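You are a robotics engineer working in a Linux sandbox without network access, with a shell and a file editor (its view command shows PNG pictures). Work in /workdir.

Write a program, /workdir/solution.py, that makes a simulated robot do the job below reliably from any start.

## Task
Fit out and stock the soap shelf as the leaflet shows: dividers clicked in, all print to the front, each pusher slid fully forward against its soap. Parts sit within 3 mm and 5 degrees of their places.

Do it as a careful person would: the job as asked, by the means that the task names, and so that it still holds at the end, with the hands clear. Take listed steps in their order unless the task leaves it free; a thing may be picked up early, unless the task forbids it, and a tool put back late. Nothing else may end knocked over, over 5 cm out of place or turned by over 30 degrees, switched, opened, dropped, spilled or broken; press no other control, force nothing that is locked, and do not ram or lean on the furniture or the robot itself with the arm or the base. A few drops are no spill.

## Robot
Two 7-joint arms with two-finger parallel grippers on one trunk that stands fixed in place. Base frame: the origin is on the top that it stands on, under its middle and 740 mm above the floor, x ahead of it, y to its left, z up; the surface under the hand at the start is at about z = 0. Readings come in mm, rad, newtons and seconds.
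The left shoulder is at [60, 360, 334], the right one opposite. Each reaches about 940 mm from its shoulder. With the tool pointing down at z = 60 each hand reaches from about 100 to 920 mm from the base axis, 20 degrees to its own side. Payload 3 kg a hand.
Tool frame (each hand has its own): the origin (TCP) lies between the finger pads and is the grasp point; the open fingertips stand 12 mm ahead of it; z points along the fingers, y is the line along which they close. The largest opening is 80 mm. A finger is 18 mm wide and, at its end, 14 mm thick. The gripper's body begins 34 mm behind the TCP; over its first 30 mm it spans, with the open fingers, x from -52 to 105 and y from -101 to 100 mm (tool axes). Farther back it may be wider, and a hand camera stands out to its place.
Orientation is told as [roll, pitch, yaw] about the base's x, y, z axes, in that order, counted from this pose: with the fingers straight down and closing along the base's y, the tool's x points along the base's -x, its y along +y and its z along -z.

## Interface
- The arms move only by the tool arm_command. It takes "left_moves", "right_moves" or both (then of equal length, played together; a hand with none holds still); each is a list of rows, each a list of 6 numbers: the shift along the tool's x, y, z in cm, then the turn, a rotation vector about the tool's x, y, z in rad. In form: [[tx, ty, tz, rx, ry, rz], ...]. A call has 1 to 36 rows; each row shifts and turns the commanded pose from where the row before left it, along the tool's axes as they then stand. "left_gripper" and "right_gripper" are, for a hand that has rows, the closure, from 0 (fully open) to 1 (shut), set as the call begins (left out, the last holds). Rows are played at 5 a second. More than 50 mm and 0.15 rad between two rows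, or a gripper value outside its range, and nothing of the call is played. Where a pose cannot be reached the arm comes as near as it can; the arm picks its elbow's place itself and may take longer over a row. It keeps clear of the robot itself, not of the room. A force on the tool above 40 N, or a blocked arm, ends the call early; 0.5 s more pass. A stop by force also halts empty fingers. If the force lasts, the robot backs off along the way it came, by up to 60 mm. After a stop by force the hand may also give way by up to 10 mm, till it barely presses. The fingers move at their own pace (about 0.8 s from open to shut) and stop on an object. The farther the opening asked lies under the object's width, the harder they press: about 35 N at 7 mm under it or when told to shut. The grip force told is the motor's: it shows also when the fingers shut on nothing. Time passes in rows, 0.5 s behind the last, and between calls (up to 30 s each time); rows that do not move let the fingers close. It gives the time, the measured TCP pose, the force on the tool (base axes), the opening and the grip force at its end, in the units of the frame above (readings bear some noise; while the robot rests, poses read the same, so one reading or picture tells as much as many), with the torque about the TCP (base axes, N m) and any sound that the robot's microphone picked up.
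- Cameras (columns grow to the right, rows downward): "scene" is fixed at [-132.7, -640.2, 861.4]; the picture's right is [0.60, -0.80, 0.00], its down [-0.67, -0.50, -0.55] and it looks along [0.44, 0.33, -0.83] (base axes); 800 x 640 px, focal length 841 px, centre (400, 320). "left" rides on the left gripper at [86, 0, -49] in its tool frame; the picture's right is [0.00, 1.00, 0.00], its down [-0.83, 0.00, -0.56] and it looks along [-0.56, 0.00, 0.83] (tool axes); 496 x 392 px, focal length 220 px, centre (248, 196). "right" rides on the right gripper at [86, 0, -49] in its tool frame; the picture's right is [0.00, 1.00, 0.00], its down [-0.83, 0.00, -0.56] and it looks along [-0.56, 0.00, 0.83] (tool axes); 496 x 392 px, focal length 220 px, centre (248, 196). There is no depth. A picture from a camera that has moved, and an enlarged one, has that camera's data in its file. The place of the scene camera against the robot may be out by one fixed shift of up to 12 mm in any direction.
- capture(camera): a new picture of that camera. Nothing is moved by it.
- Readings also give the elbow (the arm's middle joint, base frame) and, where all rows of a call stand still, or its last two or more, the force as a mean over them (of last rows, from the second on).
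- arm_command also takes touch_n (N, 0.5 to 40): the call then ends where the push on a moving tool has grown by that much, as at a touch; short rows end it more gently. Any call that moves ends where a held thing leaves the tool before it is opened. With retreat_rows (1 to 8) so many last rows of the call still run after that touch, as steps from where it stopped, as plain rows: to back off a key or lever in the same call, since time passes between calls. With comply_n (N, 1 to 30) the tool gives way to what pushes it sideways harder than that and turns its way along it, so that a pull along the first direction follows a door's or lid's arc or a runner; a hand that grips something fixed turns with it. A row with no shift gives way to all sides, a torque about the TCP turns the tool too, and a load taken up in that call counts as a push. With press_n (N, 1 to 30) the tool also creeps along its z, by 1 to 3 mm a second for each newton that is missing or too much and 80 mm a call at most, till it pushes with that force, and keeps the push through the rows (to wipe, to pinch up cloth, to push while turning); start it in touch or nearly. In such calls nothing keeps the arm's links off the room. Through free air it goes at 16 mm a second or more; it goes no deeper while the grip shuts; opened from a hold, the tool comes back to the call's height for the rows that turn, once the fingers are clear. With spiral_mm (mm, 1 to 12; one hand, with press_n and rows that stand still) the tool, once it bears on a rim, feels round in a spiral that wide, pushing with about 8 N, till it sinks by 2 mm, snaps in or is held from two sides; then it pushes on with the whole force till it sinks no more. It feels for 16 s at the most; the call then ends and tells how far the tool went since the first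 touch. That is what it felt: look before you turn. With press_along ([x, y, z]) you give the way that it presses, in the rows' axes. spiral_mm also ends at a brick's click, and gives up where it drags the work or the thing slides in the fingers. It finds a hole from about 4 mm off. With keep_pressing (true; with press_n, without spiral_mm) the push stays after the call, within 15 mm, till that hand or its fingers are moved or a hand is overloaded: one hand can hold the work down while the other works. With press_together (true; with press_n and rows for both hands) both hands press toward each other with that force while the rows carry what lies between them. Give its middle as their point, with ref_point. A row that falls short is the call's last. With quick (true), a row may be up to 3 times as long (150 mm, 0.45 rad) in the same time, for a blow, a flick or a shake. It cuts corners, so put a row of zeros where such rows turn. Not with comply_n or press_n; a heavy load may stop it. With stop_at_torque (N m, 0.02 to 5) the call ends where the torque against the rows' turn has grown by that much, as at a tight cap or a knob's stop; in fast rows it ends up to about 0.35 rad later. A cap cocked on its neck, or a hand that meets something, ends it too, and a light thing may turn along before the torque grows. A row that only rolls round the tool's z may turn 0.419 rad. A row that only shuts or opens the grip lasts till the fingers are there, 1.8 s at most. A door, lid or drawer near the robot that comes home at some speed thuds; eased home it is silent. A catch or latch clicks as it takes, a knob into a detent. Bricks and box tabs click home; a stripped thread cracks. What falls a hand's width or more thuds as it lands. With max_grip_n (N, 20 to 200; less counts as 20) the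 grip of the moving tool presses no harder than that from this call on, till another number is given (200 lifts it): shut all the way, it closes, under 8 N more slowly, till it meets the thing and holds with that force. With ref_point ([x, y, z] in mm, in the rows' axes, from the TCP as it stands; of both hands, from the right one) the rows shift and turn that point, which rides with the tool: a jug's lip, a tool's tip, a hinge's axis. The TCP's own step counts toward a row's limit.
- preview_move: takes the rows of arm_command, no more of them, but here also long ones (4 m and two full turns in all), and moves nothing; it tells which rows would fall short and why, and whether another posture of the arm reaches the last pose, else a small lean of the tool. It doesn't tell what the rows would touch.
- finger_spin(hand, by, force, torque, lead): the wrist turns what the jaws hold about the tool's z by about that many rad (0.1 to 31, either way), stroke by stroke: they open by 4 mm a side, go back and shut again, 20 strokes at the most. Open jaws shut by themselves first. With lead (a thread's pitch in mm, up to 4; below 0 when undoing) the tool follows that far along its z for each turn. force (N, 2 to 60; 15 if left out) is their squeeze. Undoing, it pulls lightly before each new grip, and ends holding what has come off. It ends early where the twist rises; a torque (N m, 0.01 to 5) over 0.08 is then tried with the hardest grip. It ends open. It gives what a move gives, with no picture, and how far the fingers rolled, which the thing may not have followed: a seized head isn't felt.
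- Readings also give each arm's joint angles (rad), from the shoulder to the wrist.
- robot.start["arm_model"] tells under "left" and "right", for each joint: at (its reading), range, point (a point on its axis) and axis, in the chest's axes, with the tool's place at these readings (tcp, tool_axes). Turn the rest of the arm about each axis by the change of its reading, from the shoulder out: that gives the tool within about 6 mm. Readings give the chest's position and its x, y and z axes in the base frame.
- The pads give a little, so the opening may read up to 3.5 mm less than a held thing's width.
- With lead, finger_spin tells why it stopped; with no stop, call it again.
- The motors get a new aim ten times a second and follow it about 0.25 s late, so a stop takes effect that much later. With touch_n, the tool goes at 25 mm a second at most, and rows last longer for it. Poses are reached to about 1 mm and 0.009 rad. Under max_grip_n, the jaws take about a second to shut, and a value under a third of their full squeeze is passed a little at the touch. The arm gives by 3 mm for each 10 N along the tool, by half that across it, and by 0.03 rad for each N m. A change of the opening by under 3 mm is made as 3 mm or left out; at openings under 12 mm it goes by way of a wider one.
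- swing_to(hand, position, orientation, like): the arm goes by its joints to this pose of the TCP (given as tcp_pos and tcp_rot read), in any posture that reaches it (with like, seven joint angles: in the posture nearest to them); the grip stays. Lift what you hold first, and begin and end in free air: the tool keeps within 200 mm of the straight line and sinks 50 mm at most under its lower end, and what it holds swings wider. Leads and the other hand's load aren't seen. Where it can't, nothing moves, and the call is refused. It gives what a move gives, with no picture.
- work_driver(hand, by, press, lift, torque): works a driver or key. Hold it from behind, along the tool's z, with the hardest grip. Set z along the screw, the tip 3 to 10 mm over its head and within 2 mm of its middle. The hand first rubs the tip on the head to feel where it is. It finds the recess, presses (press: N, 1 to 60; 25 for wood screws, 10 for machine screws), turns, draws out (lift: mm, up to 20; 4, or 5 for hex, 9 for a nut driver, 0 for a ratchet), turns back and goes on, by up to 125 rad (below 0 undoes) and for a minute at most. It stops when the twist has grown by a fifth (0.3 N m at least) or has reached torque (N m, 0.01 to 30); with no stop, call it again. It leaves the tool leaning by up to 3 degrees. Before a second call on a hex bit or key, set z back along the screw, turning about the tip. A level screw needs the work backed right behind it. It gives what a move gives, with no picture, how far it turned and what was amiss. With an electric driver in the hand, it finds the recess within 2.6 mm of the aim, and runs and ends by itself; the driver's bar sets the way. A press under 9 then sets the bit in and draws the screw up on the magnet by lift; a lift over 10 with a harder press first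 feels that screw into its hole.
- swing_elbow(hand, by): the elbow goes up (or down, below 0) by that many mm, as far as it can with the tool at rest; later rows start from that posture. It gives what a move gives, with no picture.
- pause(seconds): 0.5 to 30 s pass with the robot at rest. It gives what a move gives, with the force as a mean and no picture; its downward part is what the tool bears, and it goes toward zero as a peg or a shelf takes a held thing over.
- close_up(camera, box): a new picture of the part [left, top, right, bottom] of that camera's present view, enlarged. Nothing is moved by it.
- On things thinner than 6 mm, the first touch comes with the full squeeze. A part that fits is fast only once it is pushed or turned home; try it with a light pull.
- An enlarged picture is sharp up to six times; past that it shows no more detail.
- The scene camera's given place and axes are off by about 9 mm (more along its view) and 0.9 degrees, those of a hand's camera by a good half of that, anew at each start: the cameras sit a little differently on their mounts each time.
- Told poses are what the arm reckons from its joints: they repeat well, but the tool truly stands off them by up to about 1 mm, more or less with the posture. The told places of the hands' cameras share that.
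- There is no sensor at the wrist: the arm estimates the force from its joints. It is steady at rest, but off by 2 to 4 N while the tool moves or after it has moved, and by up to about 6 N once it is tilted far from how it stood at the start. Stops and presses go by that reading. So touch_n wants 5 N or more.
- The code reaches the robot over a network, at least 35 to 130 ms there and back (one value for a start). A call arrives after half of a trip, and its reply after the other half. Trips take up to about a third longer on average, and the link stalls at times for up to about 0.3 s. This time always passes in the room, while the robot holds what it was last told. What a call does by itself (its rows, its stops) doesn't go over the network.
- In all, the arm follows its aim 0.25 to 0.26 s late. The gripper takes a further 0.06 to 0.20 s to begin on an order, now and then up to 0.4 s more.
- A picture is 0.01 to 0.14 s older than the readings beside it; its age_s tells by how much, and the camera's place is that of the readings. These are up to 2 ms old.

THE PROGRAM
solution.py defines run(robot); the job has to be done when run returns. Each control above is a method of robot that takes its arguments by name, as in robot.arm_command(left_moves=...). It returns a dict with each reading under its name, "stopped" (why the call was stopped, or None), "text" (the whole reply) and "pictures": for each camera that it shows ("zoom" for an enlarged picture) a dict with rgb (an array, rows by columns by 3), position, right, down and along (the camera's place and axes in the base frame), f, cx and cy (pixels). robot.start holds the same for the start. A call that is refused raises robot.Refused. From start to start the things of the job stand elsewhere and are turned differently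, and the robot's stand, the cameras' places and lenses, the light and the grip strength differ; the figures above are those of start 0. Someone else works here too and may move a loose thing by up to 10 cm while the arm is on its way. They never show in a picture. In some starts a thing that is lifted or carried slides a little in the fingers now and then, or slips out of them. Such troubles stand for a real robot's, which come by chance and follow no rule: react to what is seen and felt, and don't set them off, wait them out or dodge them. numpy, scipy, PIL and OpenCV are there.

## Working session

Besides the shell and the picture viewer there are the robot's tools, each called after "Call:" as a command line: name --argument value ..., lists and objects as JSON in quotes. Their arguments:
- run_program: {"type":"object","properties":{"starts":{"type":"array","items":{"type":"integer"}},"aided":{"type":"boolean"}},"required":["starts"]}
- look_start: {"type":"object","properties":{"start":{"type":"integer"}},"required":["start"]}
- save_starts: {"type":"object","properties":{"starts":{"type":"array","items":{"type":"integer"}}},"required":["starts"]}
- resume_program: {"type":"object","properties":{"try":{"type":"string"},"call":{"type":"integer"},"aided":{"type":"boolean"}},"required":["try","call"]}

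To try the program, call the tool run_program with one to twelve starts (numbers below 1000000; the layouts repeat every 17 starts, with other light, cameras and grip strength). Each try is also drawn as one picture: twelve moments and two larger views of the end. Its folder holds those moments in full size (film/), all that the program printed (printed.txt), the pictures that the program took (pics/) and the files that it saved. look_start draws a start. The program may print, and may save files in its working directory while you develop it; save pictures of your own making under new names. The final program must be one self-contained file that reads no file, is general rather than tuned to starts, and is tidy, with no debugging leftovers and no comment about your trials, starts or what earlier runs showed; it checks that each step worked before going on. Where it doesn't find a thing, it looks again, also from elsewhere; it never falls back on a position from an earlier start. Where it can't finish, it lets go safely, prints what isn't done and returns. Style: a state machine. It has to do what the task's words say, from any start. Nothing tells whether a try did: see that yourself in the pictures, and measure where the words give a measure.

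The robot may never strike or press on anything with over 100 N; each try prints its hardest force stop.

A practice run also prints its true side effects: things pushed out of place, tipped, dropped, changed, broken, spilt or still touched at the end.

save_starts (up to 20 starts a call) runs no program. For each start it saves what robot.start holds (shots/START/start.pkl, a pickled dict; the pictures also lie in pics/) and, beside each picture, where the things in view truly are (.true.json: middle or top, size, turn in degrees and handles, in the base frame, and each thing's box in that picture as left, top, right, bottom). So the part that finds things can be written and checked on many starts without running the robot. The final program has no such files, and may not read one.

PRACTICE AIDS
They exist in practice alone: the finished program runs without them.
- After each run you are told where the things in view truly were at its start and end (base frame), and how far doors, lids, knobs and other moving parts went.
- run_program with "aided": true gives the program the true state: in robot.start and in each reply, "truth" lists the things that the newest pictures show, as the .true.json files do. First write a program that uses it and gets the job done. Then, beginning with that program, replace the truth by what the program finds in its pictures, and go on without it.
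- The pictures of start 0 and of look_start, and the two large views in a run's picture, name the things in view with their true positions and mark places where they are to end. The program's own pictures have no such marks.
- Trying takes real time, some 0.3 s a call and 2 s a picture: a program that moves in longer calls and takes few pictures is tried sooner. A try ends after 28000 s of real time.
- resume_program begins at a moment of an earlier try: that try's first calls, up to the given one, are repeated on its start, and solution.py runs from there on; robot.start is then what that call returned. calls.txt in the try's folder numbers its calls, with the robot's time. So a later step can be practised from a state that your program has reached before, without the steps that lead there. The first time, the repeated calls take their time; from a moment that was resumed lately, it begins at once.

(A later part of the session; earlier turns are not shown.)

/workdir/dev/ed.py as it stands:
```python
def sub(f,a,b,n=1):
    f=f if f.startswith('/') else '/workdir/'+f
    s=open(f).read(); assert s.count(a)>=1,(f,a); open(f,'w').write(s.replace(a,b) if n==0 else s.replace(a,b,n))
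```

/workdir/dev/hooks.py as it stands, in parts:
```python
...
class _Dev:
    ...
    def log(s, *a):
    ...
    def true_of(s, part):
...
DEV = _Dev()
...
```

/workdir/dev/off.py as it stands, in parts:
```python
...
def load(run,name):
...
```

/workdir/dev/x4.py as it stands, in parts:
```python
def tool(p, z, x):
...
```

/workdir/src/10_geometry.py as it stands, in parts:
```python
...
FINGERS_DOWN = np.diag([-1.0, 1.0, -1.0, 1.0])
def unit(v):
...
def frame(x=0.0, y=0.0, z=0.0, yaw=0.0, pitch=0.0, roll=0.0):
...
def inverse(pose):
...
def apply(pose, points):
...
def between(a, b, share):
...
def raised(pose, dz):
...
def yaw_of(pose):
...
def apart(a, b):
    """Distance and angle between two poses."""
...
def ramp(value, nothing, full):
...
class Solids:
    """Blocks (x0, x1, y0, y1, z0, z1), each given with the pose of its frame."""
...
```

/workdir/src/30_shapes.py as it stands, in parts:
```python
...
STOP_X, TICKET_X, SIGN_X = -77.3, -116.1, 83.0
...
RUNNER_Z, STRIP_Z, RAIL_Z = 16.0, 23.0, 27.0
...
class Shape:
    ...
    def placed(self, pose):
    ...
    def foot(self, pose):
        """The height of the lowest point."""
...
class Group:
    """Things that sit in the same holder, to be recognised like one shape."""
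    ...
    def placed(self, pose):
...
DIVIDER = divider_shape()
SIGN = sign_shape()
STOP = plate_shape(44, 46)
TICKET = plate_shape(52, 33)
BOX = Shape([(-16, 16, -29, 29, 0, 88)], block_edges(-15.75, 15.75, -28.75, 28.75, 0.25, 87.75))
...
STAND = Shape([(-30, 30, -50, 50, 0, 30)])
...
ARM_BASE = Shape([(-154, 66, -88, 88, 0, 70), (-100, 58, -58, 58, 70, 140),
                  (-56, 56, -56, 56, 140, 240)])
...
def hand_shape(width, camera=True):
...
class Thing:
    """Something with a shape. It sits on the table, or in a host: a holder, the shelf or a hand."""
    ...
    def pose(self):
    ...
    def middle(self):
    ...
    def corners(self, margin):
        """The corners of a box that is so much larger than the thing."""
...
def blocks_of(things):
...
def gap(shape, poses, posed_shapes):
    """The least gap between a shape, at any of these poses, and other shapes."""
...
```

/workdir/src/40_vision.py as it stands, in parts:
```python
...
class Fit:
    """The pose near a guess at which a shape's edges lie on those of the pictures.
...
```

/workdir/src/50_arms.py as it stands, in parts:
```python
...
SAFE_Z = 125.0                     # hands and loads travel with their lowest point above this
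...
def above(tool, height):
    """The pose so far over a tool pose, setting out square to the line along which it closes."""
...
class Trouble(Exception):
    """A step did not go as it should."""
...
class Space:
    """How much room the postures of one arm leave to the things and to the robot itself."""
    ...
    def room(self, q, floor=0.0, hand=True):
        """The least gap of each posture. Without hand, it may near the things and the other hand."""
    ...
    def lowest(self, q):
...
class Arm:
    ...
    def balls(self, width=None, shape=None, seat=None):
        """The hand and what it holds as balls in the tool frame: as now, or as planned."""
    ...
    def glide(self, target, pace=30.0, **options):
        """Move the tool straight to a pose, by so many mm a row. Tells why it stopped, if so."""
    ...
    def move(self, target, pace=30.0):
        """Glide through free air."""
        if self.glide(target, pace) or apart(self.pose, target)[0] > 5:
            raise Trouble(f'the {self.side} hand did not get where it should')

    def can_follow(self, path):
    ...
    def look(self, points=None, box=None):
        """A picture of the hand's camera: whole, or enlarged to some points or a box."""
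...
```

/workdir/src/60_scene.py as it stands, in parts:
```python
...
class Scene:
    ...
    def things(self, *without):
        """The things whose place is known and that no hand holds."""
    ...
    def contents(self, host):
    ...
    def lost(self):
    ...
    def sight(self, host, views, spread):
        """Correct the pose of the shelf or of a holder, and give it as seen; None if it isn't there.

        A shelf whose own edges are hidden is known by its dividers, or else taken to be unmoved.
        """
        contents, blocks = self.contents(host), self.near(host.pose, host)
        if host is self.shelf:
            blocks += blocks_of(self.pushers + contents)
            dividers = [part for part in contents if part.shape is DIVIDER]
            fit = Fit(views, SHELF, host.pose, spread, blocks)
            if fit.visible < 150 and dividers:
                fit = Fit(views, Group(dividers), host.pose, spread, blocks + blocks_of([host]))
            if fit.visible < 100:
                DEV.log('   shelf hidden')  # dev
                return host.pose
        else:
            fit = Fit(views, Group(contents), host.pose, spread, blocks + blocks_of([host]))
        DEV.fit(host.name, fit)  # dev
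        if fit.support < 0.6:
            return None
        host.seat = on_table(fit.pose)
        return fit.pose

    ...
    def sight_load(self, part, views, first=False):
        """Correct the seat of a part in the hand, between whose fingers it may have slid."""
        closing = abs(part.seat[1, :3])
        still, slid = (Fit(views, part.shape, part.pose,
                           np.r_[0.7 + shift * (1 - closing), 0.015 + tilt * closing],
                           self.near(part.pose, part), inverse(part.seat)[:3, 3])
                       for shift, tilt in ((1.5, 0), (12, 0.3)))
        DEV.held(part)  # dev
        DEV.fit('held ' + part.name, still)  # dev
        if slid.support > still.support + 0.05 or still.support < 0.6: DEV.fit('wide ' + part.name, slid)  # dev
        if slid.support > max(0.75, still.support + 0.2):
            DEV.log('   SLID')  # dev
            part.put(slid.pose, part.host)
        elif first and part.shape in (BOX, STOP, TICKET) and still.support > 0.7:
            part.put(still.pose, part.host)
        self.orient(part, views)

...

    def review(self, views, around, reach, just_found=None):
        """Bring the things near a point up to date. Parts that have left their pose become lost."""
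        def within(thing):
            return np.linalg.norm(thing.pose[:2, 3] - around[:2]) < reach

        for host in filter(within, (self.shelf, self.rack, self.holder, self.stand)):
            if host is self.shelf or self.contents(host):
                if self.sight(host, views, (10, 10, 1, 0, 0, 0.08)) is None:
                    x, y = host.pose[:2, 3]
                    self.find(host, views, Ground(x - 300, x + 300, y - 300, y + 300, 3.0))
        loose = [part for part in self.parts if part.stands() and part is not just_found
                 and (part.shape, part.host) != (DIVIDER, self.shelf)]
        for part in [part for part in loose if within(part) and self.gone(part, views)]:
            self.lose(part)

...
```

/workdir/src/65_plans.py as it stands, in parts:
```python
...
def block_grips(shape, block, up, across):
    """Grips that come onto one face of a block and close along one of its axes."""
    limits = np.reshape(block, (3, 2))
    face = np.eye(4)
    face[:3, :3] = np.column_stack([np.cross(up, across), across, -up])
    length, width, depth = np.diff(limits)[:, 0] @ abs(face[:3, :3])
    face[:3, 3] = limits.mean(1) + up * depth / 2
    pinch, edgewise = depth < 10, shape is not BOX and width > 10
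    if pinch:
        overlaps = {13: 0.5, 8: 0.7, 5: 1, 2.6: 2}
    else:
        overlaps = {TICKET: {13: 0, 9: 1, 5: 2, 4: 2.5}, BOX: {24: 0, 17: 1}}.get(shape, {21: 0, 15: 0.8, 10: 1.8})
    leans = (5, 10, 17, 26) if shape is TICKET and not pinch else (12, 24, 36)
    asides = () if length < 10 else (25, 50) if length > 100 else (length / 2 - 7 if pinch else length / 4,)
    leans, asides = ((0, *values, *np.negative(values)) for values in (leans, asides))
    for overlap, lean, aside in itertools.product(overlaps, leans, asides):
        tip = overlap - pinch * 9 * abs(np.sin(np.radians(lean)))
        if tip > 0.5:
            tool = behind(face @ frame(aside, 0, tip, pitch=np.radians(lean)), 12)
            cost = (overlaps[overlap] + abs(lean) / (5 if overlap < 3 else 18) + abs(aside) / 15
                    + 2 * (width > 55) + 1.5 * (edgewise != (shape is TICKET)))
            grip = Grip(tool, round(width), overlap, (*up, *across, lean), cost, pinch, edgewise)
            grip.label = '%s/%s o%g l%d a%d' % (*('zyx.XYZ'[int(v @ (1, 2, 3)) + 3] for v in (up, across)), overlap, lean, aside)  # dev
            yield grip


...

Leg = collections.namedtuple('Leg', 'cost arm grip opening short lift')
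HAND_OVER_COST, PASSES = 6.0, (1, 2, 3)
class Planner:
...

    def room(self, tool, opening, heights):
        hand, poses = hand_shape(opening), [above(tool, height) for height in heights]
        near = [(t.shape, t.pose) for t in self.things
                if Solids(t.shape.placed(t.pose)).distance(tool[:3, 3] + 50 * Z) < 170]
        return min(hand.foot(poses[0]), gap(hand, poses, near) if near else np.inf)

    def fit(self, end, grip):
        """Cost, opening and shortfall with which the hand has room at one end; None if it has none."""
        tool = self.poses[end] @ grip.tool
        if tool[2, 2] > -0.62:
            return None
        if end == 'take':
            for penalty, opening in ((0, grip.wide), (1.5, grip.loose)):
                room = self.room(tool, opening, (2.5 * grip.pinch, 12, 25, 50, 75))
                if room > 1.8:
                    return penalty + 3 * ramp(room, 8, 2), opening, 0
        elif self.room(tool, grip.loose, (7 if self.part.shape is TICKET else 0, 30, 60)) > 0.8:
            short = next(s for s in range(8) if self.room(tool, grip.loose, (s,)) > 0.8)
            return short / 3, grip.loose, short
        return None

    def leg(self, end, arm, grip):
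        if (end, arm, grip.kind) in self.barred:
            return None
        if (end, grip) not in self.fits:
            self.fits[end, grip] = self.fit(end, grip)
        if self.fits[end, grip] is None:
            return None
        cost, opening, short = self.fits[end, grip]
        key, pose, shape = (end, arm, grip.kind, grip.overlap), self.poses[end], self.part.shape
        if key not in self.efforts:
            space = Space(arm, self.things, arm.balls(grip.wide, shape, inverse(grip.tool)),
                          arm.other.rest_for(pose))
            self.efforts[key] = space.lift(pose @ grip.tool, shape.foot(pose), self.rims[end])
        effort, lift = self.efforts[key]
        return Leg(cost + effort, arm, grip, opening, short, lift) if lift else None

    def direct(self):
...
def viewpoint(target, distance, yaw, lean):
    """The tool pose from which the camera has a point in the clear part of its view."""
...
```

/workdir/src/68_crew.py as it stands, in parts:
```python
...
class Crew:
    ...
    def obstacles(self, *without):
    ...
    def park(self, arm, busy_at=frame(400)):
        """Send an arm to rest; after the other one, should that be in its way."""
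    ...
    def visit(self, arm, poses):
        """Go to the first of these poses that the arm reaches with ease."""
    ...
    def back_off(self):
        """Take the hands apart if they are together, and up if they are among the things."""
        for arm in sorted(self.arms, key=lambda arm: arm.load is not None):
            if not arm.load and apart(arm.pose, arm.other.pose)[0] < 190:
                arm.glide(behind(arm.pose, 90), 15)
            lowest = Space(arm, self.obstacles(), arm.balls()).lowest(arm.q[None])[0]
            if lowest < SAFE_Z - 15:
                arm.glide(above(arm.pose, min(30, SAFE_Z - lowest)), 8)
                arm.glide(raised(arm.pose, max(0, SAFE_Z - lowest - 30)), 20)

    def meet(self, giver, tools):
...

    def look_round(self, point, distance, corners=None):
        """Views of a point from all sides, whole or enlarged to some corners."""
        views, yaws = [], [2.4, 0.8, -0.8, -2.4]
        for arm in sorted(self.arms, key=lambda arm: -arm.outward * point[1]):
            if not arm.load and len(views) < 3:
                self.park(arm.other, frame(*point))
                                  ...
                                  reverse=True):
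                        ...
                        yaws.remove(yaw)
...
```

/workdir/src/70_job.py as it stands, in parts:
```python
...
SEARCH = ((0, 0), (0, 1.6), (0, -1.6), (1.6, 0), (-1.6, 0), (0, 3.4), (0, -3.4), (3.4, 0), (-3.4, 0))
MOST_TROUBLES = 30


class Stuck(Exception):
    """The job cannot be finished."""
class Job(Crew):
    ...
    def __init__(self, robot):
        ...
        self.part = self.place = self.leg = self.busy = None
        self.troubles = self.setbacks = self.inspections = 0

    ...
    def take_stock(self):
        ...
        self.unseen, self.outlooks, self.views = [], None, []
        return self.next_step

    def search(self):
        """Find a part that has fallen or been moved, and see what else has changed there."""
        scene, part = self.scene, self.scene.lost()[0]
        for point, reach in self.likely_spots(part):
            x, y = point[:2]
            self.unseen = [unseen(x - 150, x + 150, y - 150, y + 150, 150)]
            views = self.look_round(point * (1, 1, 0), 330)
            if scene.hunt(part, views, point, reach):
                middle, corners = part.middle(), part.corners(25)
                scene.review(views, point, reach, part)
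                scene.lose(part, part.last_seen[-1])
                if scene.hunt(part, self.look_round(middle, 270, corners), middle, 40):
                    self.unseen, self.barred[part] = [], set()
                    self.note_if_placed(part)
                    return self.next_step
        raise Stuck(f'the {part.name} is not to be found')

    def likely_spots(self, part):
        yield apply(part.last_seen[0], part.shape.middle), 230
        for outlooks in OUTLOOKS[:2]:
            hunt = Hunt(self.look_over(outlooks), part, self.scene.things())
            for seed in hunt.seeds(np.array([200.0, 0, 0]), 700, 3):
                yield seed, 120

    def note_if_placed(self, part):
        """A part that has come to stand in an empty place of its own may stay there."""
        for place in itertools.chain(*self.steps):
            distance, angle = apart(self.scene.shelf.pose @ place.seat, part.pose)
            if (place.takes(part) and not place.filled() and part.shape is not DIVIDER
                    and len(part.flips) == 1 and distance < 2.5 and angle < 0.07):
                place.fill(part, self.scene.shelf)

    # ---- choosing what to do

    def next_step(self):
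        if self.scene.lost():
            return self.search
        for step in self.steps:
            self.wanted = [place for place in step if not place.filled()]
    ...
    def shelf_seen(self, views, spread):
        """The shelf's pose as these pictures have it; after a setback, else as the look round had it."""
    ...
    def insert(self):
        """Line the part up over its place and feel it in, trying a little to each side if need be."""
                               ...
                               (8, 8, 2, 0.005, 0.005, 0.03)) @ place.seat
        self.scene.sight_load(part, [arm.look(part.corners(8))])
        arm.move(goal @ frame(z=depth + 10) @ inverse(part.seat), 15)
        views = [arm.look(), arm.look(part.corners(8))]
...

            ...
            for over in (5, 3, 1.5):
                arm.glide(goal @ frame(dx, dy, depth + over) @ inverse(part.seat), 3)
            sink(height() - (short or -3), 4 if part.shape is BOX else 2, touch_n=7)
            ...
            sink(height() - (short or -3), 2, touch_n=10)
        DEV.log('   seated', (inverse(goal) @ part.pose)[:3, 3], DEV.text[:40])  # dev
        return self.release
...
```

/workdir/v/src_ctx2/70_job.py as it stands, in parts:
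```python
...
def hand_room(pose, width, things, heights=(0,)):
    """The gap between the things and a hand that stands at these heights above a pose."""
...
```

```bash
cd /workdir; python3 - <<'EOF'
import sys; sys.path.insert(0,'dev')
from ed import sub
f='src/50_arms.py'
sub(f,'''        if self.glide(target, pace) or apart(self.pose, target)[0] > 5:
            raise Trouble(f'the {self.side} hand did not get where it should')
''','''        for _ in range(2):
            if self.glide(target, pace):
                break
            if apart(self.pose, target)[0] < 4:
                return
        raise Trouble(f'the {self.side} hand did not get where it should')
''')
f='src/68_crew.py'
sub(f,'''            lowest = Space(arm, self.obstacles(), arm.balls()).lowest(arm.q[None])[0]
            if lowest < SAFE_Z - 15:
                arm.glide(above(arm.pose, min(30, SAFE_Z - lowest)), 8)
                arm.glide(raised(arm.pose, max(0, SAFE_Z - lowest - 30)), 20)
''','''            from_body = min(((arm.pose[:3, 3] - one.chain.shoulder) * (1, 1, 0) for one in self.arms),
                            key=np.linalg.norm)
            for aside in (0, 5, 8, 15):
                missing = SAFE_Z - Space(arm, self.obstacles(), arm.balls()).lowest(arm.q[None])[0]
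                if missing > 15:
                    arm.glide(frame(*aside * unit(from_body)) @ arm.pose, touch_n=7)
                    arm.glide(above(arm.pose, min(30, missing)), 8)
                    arm.glide(raised(arm.pose, max(0, missing - 30)), 20)
''')
sub(f,'''    def look_round(self''','''    def look_across(self, arm):
        """A view, if one can be had, of the flat side of a held plate from the other hand."""
        bearing = np.arctan2(arm.pose[1, 1], arm.pose[0, 1])
        poses = [viewpoint(arm.load.middle(), distance, bearing + swerve + side, lean)
                 for lean in (-35, -20) for swerve in (0.5, -0.5, 0, 0.9, -0.9)
                 for side in (0, np.pi) for distance in (300, 380)]
        if not self.visit(arm.other, poses):
            return []
        view = arm.other.look(arm.load.corners(12))
        self.park(arm.other, arm.pose)
        return [view]

    def look_round(self''')
f='src/60_scene.py'
sub(f,'''        else:
            fit = Fit(views, Group(contents), host.pose, spread, blocks + blocks_of([host]))
''','''        else:
            group = Group(contents + [Thing('stand', STAND, frame())] * (host is self.stand))
            fit = Fit(views, group, host.pose, spread, blocks + blocks_of([host]))
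''')
sub(f,'''        """Correct the seat of a part in the hand, between whose fingers it may have slid."""
        closing = abs(part.seat[1, :3])
''','''        """Correct the seat of a part in the hand, between whose fingers it may have slid.

        A plate seen edge-on tells less, and the sign, whose ends are then out of sight, nothing.
        """
        closing, flat_side = abs(part.seat[1, :3]), part.pose[:3, np.argmin(part.shape.high)]
        plain = part.shape is BOX or any(abs(unit(view.pose[:3, 3] - part.middle()) @ flat_side) > 0.3
                                         for view in views)
        if part.shape is SIGN and not plain:
            return
''')
sub(f,"max(0.75, still.support + 0.2):","max(0.75, still.support + (0.1 if plain else 0.2)):")
sub(f,"elif first and part.shape in (BOX, STOP, TICKET) and still.support > 0.7:","elif first and (plain or part.shape is not DIVIDER) and still.support > 0.7:")
sub(f,'''    def review(self''','''    def lean_of(self, part, shelf, views):
        """By what angle the top of a plate stands behind the middle of its slot; 0 if not seen."""
        seated, top = shelf @ part.seat, part.shape.height * Z
        fit = Fit(views, part.shape, seated, (0.5, 1.5, 0.7, 0.005, 0.2, 0.01),
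                  self.near(seated, part), (0, 0, 10))
        lean = apply(inverse(seated) @ fit.pose, top)[0] / part.shape.height
        DEV.fit('lean ' + part.name, fit)  # dev
        DEV.log('   LEAN', part.name, '%.1f' % np.degrees(lean), 'true', (DEV.true_of(part) or {}).get('tilt'))  # dev
        return lean if fit.support > 0.5 else 0.0

    def review(self''')
f='src/65_plans.py'
sub(f,'''    asides = () if length < 10 else (25, 50) if length > 100 else (length / 2 - 7 if pinch else length / 4,)
''','''    if length < 10:
        asides = (6,) * (shape is TICKET)
    else:
        asides = (25, 50) if length > 100 else (length / 2 - 7 if pinch else length / 4,)
''')
sub(f,'''            cost = (overlaps[overlap] + abs(lean) / (5 if overlap < 3 else 18) + abs(aside) / 15
                    + 2 * (width > 55)''','''            cost = (overlaps[overlap] + abs(lean) / (5 if overlap < 3 else 18)
                    + abs(aside) / min(15, 2 * length) + 2 * (width > 55)''')
sub(f,'''    def room(self, tool, opening, heights):
        hand, poses = hand_shape(opening), [above(tool, height) for height in heights]
        near = [(t.shape, t.pose) for t in self.things
                if Solids(t.shape.placed(t.pose)).distance(tool[:3, 3] + 50 * Z) < 170]
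        return min(hand.foot(poses[0]), gap(hand, poses, near) if near else np.inf)

''','')
sub(f,'''Leg = collections''','''def hand_room(things, tool, opening, heights):
    """The least gap between the hand, at some heights over a tool pose, and the table and things."""
    hand, poses = hand_shape(opening), [above(tool, height) for height in heights]
    near = [(t.shape, t.pose) for t in things
            if Solids(t.shape.placed(t.pose)).distance(tool[:3, 3] + 50 * Z) < 170]
    return min(hand.foot(poses[0]), gap(hand, poses, near) if near else np.inf)


def crowding(things, tool):
    """A cost for a hand so near the base of an arm that the robot may not let it go there."""
    bases = [(t.shape, t.pose) for t in things if t.shape is ARM_BASE]
    return 4 * ramp(gap(hand_shape(0), [tool], bases), 42, 32)


Leg = collections''')
sub(f,"self.room(tool, opening, (2.5","hand_room(self.things, tool, opening, (2.5")
sub(f,'''        elif self.room(tool, grip.loose, (7 if self.part.shape is TICKET else 0, 30, 60)) > 0.8:
            short = next(s for s in range(8) if self.room(tool, grip.loose, (s,)) > 0.8)
            return short / 3, grip.loose, short
''','''        elif hand_room(self.things, tool, grip.loose, (7 * (self.part.shape is TICKET), 30, 60)) > 0.8:
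            short = next(s for s in range(8) if hand_room(self.things, tool, grip.loose, (s,)) > 0.8)
            return short / 3, grip.loose, short
''')
sub(f,"        return Leg(cost + effort, arm, grip, opening, short, lift) if lift else None\n","""        if lift is None:
            return None
        return Leg(cost + effort + crowding(self.things, pose @ grip.tool), arm, grip, opening, short, lift)
""")
f='src/70_job.py'
sub(f,'''        self.scene.sight_load(part, [arm.look(part.corners(8))])
        arm.move(goal @ frame(z=depth + 10)''','''        views = [arm.look(part.corners(8))]
        if part.shape is SIGN or self.setbacks and arm.grip.width < 10:
            views += self.look_across(arm)
        self.scene.sight_load(part, views, first=len(views) > 1)
        arm.move(goal @ frame(z=depth + 10)''')
sub(f,"arm.glide(goal @ frame(dx, dy, depth + over) @ inverse(part.seat), 3)","arm.glide(goal @ frame(dx, dy, depth + over) @ inverse(part.seat), 3, touch_n=10)")
sub(f,'''        DEV.log('   seated',''','''        if part.shape is STOP:     # with its foot at the rear of the slot it cannot fall against the soap
            arm.glide(goal @ frame(1.2) @ inverse(goal) @ arm.pose)
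        DEV.log('   seated',''')
sub(f,'''            return self.next_step
        return self.finish

''','''            return self.next_step
        return self.finish if self.scene.lost() else self.gauge

    def gauge(self):
        """See from straight above how the stops and tickets stand in their loose slots."""
        scene, shelf = self.scene, self.scene.shelf
        row = apply(shelf.pose, (TICKET_X, 0, STRIP_Z))
        poses = [viewpoint(row, distance, yaw_of(shelf.pose) + quarter * np.pi / 2, 20 * (1 - quarter % 2))
                 for distance in (200, 260) for quarter in (1, -1, 0, 2)]
        for arm in sorted(self.arms, key=lambda arm: arm is not self.busy):
            self.park(arm.other, frame(*row))
            if self.visit(arm, poses):
                break
        else:
            raise Trouble('there is no way to look at the tickets')
        self.busy, self.leaning = arm, {}
        plates = [part for part in scene.contents(shelf) if part.shape in (STOP, TICKET)]
        seen = self.shelf_seen([arm.look(np.concatenate([part.corners(15) for part in plates]))],
                               (4, 4, 2, 0.005, 0.005, 0.02))
        for part in plates:
            lean = scene.lean_of(part, seen, [arm.look(part.corners(10))])
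            if abs(lean) > MOST_LEAN:
                self.leaning[part] = np.sign(lean)
        return self.straighten if any(self.nudges[part] < 4 for part in self.leaning) else self.finish

    def straighten(self):
        """Tip each plate that leans just past upright, with the side of the shut fingers."""
        for part, side in self.leaning.items():
            self.nudges[part] += 1
            top = part.seat @ frame(side * 0.3, 0, part.shape.height)
            ways = [(top @ frame(pitch=-lean, roll=roll) @ frame(9 * side, 0, 7, yaw) @ FINGERS_DOWN,
                     3 * lean + 3 * abs(roll)) for lean in (0.1, 0.2, 0.3, 0.4)
                    for roll in (0, 0.25, -0.25) for yaw in (0, np.pi)]
            arm, end = self.reach_in(part, ways, 7 * side)
            if arm:
                shelf = self.shelf_seen([arm.look()], (4, 4, 2, 0.005, 0.005, 0.02))
                start, end = shelf @ frame(7 * side) @ end, shelf @ end @ frame(-FINGER_BIAS)
                arm.move(raised(start, 12))
                if not arm.glide(start, 4, touch_n=7):
                    for share in (0.6, 0.85, 1):
                        arm.glide(between(start, end, share), 0.7)
                    arm.glide(between(start, end, 0.4), 1)
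                arm.move(raised(arm.pose, 60), 10)
        return self.gauge

''')
sub(f,"MOST_TROUBLES = 30\n","MOST_TROUBLES = 30\nMOST_LEAN = 0.07\nFINGER_BIAS = -1.0\n")
sub(f,"        self.troubles = self.setbacks","        self.leaning, self.nudges = {}, collections.Counter()\n        self.troubles = self.setbacks")
EOF
grep -n "def push" -A22 src/70_job.py | head -30
```

```text
370:    def push(self):
371-        """Slide a pusher forward with the shut fingers until its soap stands at the front."""
372-        scene, place = self.scene, self.wanted[0]
373-        pusher = next(pusher for pusher in scene.pushers if place.takes(pusher))
374-        ways = []
375-        for arm, yaw in itertools.product(self.arms, (0, np.pi)):
376-            behind_it = frame(PUSHER.high[0] + 9, 0, 77 - RUNNER_Z, yaw) @ FINGERS_DOWN
377-            start, end = pusher.pose @ frame(5) @ behind_it, scene.shelf.pose @ place.seat @ behind_it
378-            path = [between(end, start, share) for share in (0, 0.33, 0.66)] + path_from(start, 65)
379-            space = Space(arm, self.obstacles(), arm.balls(0), arm.other.rest_for(end))
380-            cost = space.postures(path)[1].min(initial=np.inf) + 0.4 * (arm is not self.busy)
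381-            ways.append((cost, arm, behind_it, path))
382-        for _, arm, behind_it, path in sorted(ways, key=lambda way: way[0]):
383-            self.busy = arm
384-            self.park(arm.other, path[0])
385-            arm.jaws(0)
386-            if self.go(arm, path):
387-                break
388-        else:
389-            raise Trouble(f'there is no way to the {pusher.name}')
390-        shelf = self.shelf_seen([arm.look()], (8, 8, 2, 0.005, 0.005, 0.03))
391-        start = shelf @ pusher.seat @ frame(5) @ behind_it
392-        arm.move(raised(start, 20))
```

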